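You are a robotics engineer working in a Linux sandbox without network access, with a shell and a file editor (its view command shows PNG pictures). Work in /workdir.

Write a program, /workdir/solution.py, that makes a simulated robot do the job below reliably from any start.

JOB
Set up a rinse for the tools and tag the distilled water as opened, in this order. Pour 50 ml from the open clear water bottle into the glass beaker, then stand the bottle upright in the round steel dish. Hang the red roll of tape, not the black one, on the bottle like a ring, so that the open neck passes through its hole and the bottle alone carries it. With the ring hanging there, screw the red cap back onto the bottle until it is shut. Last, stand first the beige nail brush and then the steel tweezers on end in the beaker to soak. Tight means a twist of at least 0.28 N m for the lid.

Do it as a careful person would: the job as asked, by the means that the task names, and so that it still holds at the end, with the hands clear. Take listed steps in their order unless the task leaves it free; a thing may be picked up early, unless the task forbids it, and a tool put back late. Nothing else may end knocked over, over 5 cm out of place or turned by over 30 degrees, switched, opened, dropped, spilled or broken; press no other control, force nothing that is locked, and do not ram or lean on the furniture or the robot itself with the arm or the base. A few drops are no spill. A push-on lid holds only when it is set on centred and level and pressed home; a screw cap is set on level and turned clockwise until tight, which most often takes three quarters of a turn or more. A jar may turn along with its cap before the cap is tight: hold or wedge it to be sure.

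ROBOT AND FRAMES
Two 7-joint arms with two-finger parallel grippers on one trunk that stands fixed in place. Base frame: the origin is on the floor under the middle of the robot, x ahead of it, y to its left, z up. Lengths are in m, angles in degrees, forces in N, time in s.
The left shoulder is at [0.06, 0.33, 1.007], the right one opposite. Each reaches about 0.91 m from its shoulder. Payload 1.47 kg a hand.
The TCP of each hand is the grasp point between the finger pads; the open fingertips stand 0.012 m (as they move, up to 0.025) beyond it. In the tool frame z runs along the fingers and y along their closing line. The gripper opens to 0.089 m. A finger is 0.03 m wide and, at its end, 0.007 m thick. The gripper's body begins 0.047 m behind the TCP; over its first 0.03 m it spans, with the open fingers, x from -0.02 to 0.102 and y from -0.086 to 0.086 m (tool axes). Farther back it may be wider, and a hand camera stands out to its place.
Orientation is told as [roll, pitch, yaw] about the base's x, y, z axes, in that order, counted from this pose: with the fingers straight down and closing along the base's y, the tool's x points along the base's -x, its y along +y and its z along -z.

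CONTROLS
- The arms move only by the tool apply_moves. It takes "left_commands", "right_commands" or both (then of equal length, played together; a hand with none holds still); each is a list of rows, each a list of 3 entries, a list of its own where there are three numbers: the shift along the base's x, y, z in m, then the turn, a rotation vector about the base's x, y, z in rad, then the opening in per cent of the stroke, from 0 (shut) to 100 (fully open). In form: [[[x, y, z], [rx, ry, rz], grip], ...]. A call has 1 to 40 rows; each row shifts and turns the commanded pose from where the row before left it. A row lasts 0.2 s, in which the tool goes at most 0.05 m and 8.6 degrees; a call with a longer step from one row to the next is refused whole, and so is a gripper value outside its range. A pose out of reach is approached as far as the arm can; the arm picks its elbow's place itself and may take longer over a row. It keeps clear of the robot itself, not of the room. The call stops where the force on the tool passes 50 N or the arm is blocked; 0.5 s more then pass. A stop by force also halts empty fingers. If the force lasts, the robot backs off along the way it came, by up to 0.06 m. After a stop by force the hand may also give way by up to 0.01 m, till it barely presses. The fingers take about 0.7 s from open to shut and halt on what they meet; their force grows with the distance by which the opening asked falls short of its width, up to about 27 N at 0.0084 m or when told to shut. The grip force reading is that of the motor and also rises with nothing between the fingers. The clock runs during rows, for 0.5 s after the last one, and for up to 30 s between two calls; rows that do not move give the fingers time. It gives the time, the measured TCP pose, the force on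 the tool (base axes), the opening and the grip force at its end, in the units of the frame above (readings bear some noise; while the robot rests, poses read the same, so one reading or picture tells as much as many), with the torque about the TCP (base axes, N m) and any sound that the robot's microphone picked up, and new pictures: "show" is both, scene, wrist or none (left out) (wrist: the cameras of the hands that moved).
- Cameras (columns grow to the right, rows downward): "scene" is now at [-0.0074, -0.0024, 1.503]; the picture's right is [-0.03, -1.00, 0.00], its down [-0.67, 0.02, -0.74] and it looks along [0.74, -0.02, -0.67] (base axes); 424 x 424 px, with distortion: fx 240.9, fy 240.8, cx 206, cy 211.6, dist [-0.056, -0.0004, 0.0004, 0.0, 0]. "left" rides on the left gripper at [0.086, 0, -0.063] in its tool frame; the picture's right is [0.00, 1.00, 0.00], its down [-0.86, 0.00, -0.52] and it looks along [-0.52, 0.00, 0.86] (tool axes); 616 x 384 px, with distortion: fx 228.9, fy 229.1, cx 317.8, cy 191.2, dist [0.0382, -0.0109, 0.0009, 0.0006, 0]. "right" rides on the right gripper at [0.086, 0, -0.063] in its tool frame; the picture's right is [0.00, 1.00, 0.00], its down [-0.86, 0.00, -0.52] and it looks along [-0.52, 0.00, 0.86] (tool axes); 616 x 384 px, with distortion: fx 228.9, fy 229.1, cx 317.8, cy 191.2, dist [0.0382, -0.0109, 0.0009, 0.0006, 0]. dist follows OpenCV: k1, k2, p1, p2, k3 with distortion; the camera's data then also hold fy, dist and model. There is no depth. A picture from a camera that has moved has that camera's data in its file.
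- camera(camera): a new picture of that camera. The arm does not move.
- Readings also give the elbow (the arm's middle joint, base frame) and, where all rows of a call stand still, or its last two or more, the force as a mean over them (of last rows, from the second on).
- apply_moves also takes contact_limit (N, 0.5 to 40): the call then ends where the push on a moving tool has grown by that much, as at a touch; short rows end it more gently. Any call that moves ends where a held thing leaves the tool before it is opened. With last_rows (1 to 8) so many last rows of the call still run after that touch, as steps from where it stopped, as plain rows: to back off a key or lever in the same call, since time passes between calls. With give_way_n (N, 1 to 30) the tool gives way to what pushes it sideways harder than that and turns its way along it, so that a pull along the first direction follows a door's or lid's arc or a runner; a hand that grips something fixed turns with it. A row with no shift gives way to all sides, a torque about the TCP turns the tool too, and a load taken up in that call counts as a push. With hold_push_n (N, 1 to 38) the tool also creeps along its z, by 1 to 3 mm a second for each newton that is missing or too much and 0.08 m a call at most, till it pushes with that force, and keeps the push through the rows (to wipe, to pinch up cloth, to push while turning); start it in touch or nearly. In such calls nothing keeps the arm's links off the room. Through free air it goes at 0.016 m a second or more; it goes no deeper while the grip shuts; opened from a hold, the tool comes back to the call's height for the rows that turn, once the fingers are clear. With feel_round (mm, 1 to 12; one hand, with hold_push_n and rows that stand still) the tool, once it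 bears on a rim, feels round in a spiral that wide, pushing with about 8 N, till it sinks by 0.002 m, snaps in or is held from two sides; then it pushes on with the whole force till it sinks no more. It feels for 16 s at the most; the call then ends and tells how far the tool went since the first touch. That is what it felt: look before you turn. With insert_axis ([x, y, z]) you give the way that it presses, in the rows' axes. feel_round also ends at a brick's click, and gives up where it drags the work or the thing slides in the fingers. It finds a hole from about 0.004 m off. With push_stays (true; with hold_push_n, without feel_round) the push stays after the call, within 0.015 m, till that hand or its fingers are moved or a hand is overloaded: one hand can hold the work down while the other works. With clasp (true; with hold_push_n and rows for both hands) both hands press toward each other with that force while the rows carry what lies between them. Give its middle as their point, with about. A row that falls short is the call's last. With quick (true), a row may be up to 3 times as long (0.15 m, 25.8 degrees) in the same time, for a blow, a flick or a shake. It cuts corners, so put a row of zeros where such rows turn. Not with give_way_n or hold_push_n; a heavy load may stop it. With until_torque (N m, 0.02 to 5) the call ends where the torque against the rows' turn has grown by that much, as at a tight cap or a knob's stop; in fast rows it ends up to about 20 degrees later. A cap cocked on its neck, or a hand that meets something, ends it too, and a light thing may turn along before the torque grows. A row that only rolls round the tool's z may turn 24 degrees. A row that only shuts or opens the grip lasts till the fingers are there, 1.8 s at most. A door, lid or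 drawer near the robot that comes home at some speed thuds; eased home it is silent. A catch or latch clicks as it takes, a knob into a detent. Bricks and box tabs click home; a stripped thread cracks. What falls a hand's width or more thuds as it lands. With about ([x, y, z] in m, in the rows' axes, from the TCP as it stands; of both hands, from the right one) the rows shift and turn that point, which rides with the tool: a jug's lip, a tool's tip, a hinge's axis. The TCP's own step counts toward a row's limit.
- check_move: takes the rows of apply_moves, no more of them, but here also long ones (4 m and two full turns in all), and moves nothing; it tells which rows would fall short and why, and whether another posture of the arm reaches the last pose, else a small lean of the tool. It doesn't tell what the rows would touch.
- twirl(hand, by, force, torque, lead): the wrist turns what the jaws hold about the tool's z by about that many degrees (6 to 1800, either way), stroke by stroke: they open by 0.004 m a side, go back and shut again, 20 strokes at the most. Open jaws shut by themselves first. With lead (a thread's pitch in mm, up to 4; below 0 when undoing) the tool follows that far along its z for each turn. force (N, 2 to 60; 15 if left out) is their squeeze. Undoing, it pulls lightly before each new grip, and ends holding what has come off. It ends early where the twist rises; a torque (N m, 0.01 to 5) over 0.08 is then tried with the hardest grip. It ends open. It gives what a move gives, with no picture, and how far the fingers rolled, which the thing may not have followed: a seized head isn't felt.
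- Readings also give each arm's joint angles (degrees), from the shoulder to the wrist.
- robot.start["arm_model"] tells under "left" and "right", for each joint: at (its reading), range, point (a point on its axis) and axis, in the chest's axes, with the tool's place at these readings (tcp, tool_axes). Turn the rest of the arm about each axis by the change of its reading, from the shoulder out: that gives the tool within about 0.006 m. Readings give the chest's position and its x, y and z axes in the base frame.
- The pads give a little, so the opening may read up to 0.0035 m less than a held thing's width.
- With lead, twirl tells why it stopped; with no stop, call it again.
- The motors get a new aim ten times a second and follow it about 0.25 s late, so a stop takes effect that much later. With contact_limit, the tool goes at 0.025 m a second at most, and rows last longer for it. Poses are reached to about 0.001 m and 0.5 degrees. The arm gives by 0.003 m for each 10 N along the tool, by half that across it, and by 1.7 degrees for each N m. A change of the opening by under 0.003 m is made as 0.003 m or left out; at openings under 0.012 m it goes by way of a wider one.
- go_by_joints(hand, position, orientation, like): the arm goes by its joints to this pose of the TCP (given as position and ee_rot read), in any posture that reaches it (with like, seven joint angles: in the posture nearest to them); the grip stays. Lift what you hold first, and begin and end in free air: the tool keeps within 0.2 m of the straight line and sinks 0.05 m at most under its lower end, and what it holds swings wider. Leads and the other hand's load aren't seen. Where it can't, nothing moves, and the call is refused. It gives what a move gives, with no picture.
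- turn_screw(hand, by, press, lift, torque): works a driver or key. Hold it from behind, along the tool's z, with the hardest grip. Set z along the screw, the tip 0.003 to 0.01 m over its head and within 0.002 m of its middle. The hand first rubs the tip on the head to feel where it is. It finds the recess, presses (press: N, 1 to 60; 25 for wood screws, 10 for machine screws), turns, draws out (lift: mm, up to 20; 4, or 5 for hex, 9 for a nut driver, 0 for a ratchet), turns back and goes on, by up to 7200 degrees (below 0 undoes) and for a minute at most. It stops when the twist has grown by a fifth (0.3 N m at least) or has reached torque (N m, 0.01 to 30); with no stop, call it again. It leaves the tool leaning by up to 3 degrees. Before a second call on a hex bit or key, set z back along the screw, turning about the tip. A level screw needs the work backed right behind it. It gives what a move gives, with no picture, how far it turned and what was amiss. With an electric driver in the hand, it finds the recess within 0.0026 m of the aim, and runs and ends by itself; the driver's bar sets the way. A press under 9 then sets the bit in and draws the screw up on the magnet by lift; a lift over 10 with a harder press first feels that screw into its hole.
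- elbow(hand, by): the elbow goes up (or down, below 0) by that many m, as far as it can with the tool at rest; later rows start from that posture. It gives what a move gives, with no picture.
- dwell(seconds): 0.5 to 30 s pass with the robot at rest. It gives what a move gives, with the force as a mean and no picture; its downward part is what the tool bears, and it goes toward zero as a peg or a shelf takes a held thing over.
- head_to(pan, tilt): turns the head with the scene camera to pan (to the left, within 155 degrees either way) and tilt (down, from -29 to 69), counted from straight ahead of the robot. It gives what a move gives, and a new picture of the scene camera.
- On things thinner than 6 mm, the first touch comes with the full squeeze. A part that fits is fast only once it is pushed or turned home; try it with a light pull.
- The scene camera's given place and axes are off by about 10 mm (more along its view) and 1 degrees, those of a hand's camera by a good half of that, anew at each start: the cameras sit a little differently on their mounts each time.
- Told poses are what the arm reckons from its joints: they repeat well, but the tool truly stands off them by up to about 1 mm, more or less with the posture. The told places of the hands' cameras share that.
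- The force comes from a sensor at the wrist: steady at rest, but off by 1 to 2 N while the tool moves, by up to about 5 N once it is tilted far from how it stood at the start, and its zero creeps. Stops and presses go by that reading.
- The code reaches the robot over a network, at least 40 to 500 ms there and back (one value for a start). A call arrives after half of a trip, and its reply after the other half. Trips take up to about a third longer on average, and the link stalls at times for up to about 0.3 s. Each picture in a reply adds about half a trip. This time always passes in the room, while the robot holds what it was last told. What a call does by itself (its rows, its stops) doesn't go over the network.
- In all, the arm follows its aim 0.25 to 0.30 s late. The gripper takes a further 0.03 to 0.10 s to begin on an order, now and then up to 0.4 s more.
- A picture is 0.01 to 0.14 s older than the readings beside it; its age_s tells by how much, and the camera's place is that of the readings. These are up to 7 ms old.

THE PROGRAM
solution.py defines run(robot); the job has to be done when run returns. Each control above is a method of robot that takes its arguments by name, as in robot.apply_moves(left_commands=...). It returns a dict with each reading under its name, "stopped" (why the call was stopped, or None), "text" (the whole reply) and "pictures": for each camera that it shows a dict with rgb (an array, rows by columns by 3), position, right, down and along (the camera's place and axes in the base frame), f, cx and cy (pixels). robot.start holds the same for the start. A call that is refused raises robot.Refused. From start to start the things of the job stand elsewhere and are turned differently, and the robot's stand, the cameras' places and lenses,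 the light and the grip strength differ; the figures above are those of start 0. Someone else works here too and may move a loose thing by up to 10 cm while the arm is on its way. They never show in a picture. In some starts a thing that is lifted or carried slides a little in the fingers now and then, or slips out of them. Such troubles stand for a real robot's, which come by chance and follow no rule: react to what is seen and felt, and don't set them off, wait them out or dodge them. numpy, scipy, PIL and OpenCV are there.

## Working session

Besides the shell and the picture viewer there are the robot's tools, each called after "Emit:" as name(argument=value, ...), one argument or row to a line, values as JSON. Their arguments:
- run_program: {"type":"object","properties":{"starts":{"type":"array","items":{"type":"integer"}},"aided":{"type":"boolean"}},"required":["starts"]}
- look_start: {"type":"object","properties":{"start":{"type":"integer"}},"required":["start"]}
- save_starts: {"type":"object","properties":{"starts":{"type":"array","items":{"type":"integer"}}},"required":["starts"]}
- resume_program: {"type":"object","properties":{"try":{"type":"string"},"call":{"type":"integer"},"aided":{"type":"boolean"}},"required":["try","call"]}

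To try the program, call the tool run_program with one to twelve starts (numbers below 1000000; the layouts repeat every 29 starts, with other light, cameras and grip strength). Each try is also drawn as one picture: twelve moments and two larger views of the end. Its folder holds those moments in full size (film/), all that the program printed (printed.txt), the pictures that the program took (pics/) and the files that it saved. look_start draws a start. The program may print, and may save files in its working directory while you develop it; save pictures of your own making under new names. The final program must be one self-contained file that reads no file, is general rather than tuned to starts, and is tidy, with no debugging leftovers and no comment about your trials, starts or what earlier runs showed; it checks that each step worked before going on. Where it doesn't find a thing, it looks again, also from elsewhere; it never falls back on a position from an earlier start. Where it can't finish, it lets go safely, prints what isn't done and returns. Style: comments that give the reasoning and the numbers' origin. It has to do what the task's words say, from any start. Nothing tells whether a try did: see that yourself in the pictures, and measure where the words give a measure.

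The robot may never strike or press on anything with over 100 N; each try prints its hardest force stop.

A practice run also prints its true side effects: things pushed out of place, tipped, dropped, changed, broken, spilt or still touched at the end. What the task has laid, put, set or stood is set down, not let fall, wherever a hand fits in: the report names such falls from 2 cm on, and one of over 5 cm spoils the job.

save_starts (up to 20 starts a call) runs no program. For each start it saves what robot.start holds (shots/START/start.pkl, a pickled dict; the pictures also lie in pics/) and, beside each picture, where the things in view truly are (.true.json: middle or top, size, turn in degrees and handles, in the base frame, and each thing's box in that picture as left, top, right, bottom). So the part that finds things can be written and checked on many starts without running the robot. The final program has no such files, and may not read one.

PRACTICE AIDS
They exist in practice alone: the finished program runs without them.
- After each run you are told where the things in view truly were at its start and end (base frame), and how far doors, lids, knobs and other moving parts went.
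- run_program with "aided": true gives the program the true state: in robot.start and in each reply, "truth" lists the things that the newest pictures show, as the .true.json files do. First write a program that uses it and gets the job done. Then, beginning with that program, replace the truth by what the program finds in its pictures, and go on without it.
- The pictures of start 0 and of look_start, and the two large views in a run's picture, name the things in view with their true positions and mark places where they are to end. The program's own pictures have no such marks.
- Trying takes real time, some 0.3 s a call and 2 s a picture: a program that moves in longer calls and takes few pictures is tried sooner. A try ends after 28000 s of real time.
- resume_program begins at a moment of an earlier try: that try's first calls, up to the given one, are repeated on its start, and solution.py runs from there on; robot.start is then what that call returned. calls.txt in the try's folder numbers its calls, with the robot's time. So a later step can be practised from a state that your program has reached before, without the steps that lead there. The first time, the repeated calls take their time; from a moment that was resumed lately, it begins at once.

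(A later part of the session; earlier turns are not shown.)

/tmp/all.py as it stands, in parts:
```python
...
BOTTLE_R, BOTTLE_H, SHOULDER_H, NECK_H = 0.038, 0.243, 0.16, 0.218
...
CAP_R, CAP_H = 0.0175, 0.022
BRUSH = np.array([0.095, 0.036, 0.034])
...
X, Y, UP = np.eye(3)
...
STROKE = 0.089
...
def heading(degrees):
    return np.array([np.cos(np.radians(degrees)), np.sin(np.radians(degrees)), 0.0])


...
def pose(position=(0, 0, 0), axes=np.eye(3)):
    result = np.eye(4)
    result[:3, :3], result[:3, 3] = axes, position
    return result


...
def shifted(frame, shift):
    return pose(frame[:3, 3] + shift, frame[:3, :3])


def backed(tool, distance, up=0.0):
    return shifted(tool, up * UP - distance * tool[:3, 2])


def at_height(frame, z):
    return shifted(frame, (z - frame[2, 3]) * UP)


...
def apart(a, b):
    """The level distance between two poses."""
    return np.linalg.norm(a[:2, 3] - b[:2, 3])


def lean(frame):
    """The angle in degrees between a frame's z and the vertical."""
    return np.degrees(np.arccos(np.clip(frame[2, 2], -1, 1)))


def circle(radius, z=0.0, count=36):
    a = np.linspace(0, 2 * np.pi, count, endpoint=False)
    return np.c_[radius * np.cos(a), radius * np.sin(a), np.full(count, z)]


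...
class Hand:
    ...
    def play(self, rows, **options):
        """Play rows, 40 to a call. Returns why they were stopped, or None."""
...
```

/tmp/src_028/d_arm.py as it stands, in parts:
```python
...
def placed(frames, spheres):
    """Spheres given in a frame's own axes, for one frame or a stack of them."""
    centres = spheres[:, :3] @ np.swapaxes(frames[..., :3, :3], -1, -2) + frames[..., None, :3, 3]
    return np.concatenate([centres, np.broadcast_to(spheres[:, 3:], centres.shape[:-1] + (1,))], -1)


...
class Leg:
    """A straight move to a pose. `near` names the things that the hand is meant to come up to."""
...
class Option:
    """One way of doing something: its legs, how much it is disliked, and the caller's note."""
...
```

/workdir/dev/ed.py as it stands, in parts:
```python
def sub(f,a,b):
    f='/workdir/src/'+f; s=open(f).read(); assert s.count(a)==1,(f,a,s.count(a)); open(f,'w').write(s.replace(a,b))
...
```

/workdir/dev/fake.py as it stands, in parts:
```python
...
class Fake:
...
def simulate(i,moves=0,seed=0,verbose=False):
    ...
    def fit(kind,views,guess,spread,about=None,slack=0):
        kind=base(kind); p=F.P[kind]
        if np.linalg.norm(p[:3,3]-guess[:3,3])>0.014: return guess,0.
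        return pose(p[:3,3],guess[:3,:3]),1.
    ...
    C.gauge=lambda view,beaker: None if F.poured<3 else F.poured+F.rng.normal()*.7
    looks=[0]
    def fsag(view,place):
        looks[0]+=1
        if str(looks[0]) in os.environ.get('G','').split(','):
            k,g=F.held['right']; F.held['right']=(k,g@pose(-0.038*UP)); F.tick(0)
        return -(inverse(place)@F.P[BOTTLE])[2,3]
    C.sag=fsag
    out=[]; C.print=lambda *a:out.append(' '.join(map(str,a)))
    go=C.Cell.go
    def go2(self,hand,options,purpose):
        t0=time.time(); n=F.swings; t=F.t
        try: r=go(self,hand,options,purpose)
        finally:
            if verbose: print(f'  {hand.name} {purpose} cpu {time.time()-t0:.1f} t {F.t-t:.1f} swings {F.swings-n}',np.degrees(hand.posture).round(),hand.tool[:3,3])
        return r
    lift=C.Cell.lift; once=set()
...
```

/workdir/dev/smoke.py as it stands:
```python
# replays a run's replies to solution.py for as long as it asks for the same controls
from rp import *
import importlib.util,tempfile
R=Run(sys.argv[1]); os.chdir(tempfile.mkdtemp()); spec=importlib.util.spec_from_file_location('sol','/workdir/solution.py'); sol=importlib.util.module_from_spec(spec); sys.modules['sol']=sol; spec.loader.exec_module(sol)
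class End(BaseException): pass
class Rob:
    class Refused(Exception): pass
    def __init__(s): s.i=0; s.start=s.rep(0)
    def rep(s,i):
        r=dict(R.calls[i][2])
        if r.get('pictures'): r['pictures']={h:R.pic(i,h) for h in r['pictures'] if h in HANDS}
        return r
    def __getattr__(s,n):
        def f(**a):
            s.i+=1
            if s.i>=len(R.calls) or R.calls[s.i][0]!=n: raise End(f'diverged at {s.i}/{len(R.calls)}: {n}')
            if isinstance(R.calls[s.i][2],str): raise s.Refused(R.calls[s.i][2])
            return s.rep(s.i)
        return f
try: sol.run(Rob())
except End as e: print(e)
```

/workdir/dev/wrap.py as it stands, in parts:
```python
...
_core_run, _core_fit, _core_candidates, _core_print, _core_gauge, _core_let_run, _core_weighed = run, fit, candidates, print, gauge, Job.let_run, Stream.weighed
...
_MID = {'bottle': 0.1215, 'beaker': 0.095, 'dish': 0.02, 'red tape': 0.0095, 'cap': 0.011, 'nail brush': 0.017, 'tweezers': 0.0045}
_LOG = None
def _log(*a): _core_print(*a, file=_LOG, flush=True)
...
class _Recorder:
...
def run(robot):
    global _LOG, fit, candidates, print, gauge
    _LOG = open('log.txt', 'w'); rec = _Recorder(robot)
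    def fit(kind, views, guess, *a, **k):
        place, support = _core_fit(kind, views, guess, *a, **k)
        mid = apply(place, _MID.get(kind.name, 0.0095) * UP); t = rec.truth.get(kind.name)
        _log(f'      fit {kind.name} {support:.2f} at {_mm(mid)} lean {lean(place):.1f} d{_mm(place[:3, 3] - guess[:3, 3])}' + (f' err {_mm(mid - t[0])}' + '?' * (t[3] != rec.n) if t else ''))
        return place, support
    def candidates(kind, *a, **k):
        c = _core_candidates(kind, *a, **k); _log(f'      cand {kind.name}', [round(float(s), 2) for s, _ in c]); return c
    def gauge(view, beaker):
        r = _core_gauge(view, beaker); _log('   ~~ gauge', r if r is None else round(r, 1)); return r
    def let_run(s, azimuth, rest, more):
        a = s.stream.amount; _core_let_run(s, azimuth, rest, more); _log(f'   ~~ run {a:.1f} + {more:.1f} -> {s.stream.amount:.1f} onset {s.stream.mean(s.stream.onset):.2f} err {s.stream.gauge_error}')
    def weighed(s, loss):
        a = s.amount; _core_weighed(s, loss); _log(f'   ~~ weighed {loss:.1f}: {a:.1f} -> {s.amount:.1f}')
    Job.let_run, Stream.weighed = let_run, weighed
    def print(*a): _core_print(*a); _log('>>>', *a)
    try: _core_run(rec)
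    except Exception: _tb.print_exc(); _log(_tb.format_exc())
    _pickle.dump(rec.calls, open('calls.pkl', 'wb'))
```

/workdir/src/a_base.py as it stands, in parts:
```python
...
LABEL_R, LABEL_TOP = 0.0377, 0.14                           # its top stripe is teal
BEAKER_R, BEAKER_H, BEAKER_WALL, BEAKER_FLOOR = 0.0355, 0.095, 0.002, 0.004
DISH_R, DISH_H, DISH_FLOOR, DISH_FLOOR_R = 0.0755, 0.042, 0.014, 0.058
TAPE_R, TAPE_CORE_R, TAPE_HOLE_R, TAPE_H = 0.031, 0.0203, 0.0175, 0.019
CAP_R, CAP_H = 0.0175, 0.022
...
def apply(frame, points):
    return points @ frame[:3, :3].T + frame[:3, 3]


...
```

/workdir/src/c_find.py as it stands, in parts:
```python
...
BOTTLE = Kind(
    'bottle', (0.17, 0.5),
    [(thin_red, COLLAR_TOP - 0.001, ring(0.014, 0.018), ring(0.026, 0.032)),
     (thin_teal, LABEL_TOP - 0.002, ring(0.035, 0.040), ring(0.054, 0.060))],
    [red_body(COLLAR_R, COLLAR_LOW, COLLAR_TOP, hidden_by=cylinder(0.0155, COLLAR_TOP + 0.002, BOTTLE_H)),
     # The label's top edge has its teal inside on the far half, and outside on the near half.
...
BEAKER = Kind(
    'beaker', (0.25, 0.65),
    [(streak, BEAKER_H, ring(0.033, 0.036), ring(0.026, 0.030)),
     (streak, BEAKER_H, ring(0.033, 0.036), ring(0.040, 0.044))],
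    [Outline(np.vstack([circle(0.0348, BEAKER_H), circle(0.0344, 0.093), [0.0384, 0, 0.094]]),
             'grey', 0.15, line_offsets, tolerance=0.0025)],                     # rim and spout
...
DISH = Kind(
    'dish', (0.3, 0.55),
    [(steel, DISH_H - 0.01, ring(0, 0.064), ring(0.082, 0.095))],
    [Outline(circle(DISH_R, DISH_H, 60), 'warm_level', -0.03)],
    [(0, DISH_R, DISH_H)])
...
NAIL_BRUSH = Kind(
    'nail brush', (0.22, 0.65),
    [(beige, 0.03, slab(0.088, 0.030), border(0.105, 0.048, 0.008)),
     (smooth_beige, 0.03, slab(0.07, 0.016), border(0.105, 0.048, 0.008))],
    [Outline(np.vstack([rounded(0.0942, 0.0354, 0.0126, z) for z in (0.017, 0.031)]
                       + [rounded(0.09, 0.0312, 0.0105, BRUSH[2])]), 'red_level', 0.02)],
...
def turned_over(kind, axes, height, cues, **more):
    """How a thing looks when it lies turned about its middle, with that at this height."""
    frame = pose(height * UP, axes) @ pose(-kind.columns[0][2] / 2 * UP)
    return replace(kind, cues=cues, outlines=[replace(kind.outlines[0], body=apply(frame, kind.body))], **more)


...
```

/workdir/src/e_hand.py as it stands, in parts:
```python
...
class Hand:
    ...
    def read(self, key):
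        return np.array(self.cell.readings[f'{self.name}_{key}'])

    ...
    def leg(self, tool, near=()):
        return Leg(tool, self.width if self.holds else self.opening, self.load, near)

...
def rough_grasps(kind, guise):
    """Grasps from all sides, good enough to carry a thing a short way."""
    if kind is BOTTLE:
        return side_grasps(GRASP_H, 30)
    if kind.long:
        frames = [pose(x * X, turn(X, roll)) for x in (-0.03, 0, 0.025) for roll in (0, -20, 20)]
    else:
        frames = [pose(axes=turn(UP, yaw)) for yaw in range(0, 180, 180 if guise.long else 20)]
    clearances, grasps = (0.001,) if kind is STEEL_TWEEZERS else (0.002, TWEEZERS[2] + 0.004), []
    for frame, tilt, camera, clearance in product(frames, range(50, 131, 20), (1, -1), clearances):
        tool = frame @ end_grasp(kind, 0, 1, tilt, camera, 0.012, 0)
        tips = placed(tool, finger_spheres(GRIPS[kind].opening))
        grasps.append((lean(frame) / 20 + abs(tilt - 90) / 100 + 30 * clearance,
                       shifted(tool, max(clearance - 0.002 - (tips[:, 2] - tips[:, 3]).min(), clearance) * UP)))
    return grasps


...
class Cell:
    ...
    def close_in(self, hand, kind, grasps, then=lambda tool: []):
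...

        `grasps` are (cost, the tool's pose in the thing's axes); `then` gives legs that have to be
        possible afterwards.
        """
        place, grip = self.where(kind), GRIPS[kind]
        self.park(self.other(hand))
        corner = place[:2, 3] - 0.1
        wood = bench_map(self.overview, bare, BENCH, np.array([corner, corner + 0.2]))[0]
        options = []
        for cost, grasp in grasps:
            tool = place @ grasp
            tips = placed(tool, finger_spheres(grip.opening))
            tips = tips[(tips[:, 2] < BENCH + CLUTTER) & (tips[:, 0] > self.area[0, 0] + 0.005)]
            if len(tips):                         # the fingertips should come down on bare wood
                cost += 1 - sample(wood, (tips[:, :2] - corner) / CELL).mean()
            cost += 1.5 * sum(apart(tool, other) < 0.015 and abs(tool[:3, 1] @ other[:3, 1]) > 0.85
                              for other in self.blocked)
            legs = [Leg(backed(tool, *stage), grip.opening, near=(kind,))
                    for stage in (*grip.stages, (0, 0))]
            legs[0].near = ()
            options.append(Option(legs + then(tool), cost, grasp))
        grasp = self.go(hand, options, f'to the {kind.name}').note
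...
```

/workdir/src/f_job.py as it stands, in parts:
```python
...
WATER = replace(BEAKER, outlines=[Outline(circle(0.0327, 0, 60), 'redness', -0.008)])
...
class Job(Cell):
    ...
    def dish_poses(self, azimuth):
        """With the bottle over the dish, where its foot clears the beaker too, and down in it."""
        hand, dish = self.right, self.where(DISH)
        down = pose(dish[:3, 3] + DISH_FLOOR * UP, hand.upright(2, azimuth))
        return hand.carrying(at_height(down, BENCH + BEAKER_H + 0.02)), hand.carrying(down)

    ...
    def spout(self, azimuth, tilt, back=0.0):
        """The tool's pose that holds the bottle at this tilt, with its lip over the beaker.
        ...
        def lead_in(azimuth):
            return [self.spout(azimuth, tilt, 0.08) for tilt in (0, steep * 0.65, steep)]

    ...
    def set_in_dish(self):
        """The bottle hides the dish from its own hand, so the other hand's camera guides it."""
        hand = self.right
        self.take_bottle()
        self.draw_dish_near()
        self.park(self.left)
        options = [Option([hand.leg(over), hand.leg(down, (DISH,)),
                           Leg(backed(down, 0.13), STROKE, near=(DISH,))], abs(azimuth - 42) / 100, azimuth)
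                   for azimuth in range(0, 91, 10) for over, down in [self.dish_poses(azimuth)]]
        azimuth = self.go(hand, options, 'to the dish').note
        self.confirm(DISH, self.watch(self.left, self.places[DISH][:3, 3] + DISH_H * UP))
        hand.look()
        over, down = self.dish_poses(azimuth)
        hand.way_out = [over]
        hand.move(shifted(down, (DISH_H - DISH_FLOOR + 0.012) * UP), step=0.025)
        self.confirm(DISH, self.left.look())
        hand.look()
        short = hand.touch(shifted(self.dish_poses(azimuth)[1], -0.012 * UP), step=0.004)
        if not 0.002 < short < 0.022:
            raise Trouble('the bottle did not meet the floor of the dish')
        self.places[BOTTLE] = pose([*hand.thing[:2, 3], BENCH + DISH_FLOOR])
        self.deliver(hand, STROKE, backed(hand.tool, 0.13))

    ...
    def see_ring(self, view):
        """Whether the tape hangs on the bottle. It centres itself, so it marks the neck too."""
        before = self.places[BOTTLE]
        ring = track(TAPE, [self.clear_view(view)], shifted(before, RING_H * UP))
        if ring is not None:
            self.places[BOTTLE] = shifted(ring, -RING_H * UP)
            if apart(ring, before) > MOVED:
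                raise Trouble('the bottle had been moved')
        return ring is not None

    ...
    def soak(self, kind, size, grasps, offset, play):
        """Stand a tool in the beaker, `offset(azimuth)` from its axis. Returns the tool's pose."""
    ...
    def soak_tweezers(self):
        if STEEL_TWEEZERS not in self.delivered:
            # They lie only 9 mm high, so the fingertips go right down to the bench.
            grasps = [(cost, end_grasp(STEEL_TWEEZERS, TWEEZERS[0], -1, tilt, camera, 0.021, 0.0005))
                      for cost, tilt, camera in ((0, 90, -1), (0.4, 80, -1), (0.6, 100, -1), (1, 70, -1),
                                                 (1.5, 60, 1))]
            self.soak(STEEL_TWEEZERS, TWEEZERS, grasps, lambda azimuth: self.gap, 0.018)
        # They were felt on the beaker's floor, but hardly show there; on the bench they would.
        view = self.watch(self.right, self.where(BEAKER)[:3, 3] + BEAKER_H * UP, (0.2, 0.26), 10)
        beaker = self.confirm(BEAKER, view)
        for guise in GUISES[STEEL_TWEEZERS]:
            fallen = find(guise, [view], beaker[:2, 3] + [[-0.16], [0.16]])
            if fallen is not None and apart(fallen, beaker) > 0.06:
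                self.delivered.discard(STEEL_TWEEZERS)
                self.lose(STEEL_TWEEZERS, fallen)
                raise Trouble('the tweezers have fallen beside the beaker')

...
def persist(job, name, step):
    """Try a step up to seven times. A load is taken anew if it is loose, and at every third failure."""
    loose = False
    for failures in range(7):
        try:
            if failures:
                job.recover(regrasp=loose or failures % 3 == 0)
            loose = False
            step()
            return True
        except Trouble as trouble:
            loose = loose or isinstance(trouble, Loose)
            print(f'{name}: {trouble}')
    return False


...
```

```bash
cd /workdir/dev; export OMP_NUM_THREADS=1 OPENBLAS_NUM_THREADS=1; cat > /tmp/e1.py <<'E'
from ed import *
sub('a_base.py','BEAKER_R, BEAKER_H, BEAKER_WALL, BEAKER_FLOOR = 0.0355, 0.095, 0.002, 0.004','BEAKER_R, BEAKER_H, BEAKER_FLOOR = 0.0355, 0.095, 0.004')
sub('a_base.py','TAPE_R, TAPE_CORE_R, TAPE_HOLE_R, TAPE_H = 0.031, 0.0203, 0.0175, 0.019','TAPE_R, TAPE_CORE_R, TAPE_H = 0.031, 0.0203, 0.019')
sub('f_job.py','''"""Whether the tape hangs on the bottle. It centres itself, so it marks the neck too."""''','''"""Whether the tape hangs on the bottle. It marks the neck too, to within its 3 mm of play."""''')
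sub('f_job.py','''        except Trouble as trouble:
            loose = loose or isinstance(trouble, Loose)
''','''        except Exception as trouble:              # whatever it is, the hands have to be cleared
            loose = loose or isinstance(trouble, Loose)
''')
sub('c_find.py','''    return replace(kind, cues=cues, outlines=[replace(kind.outlines[0], body=apply(frame, kind.body))], **more)''',
'''    outline = replace(kind.outlines[0], body=apply(frame, kind.body))
    return replace(kind, cues=cues, outlines=[outline], **more)''')
E
PYTHONPATH=. python3 /tmp/e1.py; cd ..; grep -nE '.{108,}' src/*.py | cut -c1-150
```

```text
src/c_find.py:136:    + [[0, 0, 0.195, 0.023], [0, 0, 0.226, 0.018]] + [[*p, 0.01] for p in circle(0.029, 0.01, 8)], steep=-1)
src/c_find.py:163:    [Outline(np.vstack([circle(0.017), circle(0.0161, 0.0208), circle(0.0151, CAP_H)]), 'red_level', 0.05)],
src/d_arm.py:222:            roads += [[foot], [at_height(pose(apply(foot, middle) - level @ middle, level), here[2, 3]), foot]]
src/e_hand.py:240:                       shifted(tool, max(clearance - 0.002 - (tips[:, 2] - tips[:, 3]).min(), clearance) * UP)))
src/e_hand.py:395:            bodies.append(placed(self.places[BOTTLE], np.array([[0, 0, 0.04, BOTTLE_R], [0, 0, 0.215, 0.036]])))
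src/e_hand.py:599:            spots.append((50 * cramped + 10 * (max(0.2 - gap, 0) + far) + 2 * apart(spot, hand.tool), spot))
src/e_hand.py:613:                legs += [Leg(backed(p, *grip.stages[0]), grip.opening, near=(kind,)) for p in (tool, again)]
src/f_job.py:31:    surface, support = max((fit(WATER, [view], shifted(facing, height * UP), np.array([0, 0.004, 0.01, 0, 0, 0]))
src/f_job.py:204:        options = [Option([hand.leg(tool) for tool in lead_in(azimuth) + [self.spout(azimuth, steep, 0.16)]]
src/f_job.py:205:                          + [hand.leg(self.spout(azimuth, tilt), (BEAKER,)) for tilt in (steep, onset + 6)],
src/f_job.py:279:                           Leg(backed(down, 0.13), STROKE, near=(DISH,))], abs(azimuth - 42) / 100, azimuth)
src/f_job.py:417:            options += [Option([hand.leg(shifted(above, shift)), hand.leg(above), hand.leg(inside, (BEAKER,)),
src/f_job.py:418:                                Leg(backed(inside, 0.06, 0.06), hand.width + play, near=(BEAKER,))], 0, azimuth)
src/f_job.py:457:            standing = self.soak(NAIL_BRUSH, BRUSH, grasps, lambda azimuth: -0.004 * heading(azimuth), 0.0055)
```

```bash
cd /workdir/dev; export OMP_NUM_THREADS=1 OPENBLAS_NUM_THREADS=1; cat > /tmp/e1.py <<'E'
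from ed import *
sub('c_find.py','''[[*p, 0.01] for p in circle(0.029, 0.01, 8)], steep=-1)''','''[[*p, 0.01] for p in circle(0.029, 0.01, 8)],
    steep=-1)''')
sub('c_find.py','''circle(0.0151, CAP_H)]), 'red_level', 0.05)],''','''circle(0.0151, CAP_H)]),
             'red_level', 0.05)],''')
sub('d_arm.py','''            roads += [[foot], [at_height(pose(apply(foot, middle) - level @ middle, level), here[2, 3]), foot]]''',
'''            lying = at_height(pose(apply(foot, middle) - level @ middle, level), here[2, 3])
            roads += [[foot], [lying, foot]]''')
sub('e_hand.py','''        grasps.append((lean(frame) / 20 + abs(tilt - 90) / 100 + 30 * clearance,
                       shifted(tool, max(clearance - 0.002 - (tips[:, 2] - tips[:, 3]).min(), clearance) * UP)))''',
'''        rise = max(clearance - 0.002 - (tips[:, 2] - tips[:, 3]).min(), clearance)
        grasps.append((lean(frame) / 20 + abs(tilt - 90) / 100 + 30 * clearance, shifted(tool, rise * UP)))''')
sub('e_hand.py','''            bodies.append(placed(self.places[BOTTLE], np.array([[0, 0, 0.04, BOTTLE_R], [0, 0, 0.215, 0.036]])))''',
'''            ends = np.array([[0, 0, 0.04, BOTTLE_R], [0, 0, 0.215, 0.036]])
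            bodies.append(placed(self.places[BOTTLE], ends))''')
sub('e_hand.py','''            spots.append((50 * cramped + 10 * (max(0.2 - gap, 0) + far) + 2 * apart(spot, hand.tool), spot))''',
'''            cost = 50 * cramped + 10 * (max(0.2 - gap, 0) + far) + 2 * apart(spot, hand.tool)
            spots.append((cost, spot))''')
sub('e_hand.py','''                legs += [Leg(backed(p, *grip.stages[0]), grip.opening, near=(kind,)) for p in (tool, again)]''',
'''                legs += [Leg(backed(p, *grip.stages[0]), grip.opening, near=(kind,))
                         for p in (tool, again)]''')
sub('f_job.py','''    surface, support = max((fit(WATER, [view], shifted(facing, height * UP), np.array([0, 0.004, 0.01, 0, 0, 0]))
''','''    spread = np.array([0, 0.004, 0.01, 0, 0, 0])
    surface, support = max((fit(WATER, [view], shifted(facing, height * UP), spread)
''')
sub('f_job.py','''        options = [Option([hand.leg(tool) for tool in lead_in(azimuth) + [self.spout(azimuth, steep, 0.16)]]
                          + [hand.leg(self.spout(azimuth, tilt), (BEAKER,)) for tilt in (steep, onset + 6)],
                          abs(azimuth - 15) / 100, azimuth) for azimuth in range(-30, 81, 10)]
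''','''        options = []
        for azimuth in range(-30, 81, 10):
            legs = [hand.leg(tool) for tool in lead_in(azimuth) + [self.spout(azimuth, steep, 0.16)]]
            legs += [hand.leg(self.spout(azimuth, tilt), (BEAKER,)) for tilt in (steep, onset + 6)]
            options.append(Option(legs, abs(azimuth - 15) / 100, azimuth))
''')
sub('f_job.py','''        options = [Option([hand.leg(over), hand.leg(down, (DISH,)),
                           Leg(backed(down, 0.13), STROKE, near=(DISH,))], abs(azimuth - 42) / 100, azimuth)
                   for azimuth in range(0, 91, 10) for over, down in [self.dish_poses(azimuth)]]
''','''        options = []
        for azimuth in range(0, 91, 10):
            over, down = self.dish_poses(azimuth)
            legs = [hand.leg(over), hand.leg(down, (DISH,)), Leg(backed(down, 0.13), STROKE, near=(DISH,))]
            options.append(Option(legs, abs(azimuth - 42) / 100, azimuth))
''')
sub('f_job.py','''            options += [Option([hand.leg(shifted(above, shift)), hand.leg(above), hand.leg(inside, (BEAKER,)),
                                Leg(backed(inside, 0.06, 0.06), hand.width + play, near=(BEAKER,))], 0, azimuth)
                        for shift in shifts]
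''','''            legs = [hand.leg(above), hand.leg(inside, (BEAKER,)),
                    Leg(backed(inside, 0.06, 0.06), hand.width + play, near=(BEAKER,))]
            options += [Option([hand.leg(shifted(above, shift)), *legs], 0, azimuth) for shift in shifts]
''')
sub('f_job.py','''            standing = self.soak(NAIL_BRUSH, BRUSH, grasps, lambda azimuth: -0.004 * heading(azimuth), 0.0055)''',
'''            standing = self.soak(NAIL_BRUSH, BRUSH, grasps, lambda azimuth: -0.004 * heading(azimuth),
                                 play=0.0055)''')
sub('f_job.py','''lambda azimuth: self.gap, 0.018)''','''lambda azimuth: self.gap, play=0.018)''')
E
PYTHONPATH=. python3 /tmp/e1.py; python3 - <<'E'
s=open('/workdir/dev/wrap.py').read()
s=s.replace("    def print(*a): _core_print(*a); _log('>>>', *a)","""    def print(*a):
        _core_print(*a); _log('>>>', *a); e = _sys.exc_info()[1]
        if e is not None and not isinstance(e, Trouble): _core_print('UNEXPECTED', _tb.format_exc()); _log(_tb.format_exc())
    def sag(view, bottle):
        r = _core_sag(view, bottle); _log('      sag', r if r is None else round(1000 * r, 1)); return r""")
s=s.replace("global _LOG, fit, candidates, print, gauge","global _LOG, fit, candidates, print, gauge, sag").replace("_LOG = None","_LOG = None; _core_sag = sag")
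open('/workdir/dev/wrap.py','w').write(s)
s=open('/workdir/dev/fake.py').read()
s=s.replace("C.print=lambda *a:out.append(' '.join(map(str,a)))","C.print=lambda *a:out.append(' '.join(map(str,a))+('' if isinstance(sys.exc_info()[1],(Trouble,type(None))) else 'UNEXPECTED '+traceback.format_exc()))")
open('/workdir/dev/fake.py','w').write(s)
E
cd ..; ./build.sh dev; cd dev; python3 smoke.py 029_start332 | tail -3;  python3 smoke.py 029_start325 | tail -3; python3 fake.py 3 12 25 | cut -c1-200
```

```text
2474 solution.py
poured 51 ml
done
diverged at 22/381: apply_moves
3 cpu 5 t 320 calls 129 swings 0 ml 47 na: t9 risk 2.9 tw: t9 risk 0.8 [] ['done']
12 cpu 4 t 322 calls 129 swings 0 ml 48 na: t8 risk 4.5 tw: t11 risk 0.4 [] ['done']
25 cpu 7 t 362 calls 151 swings 8 ml 50 na: t9 risk 2.3 tw: t15 risk 11.7 ['laid bottle'] ['done']
```

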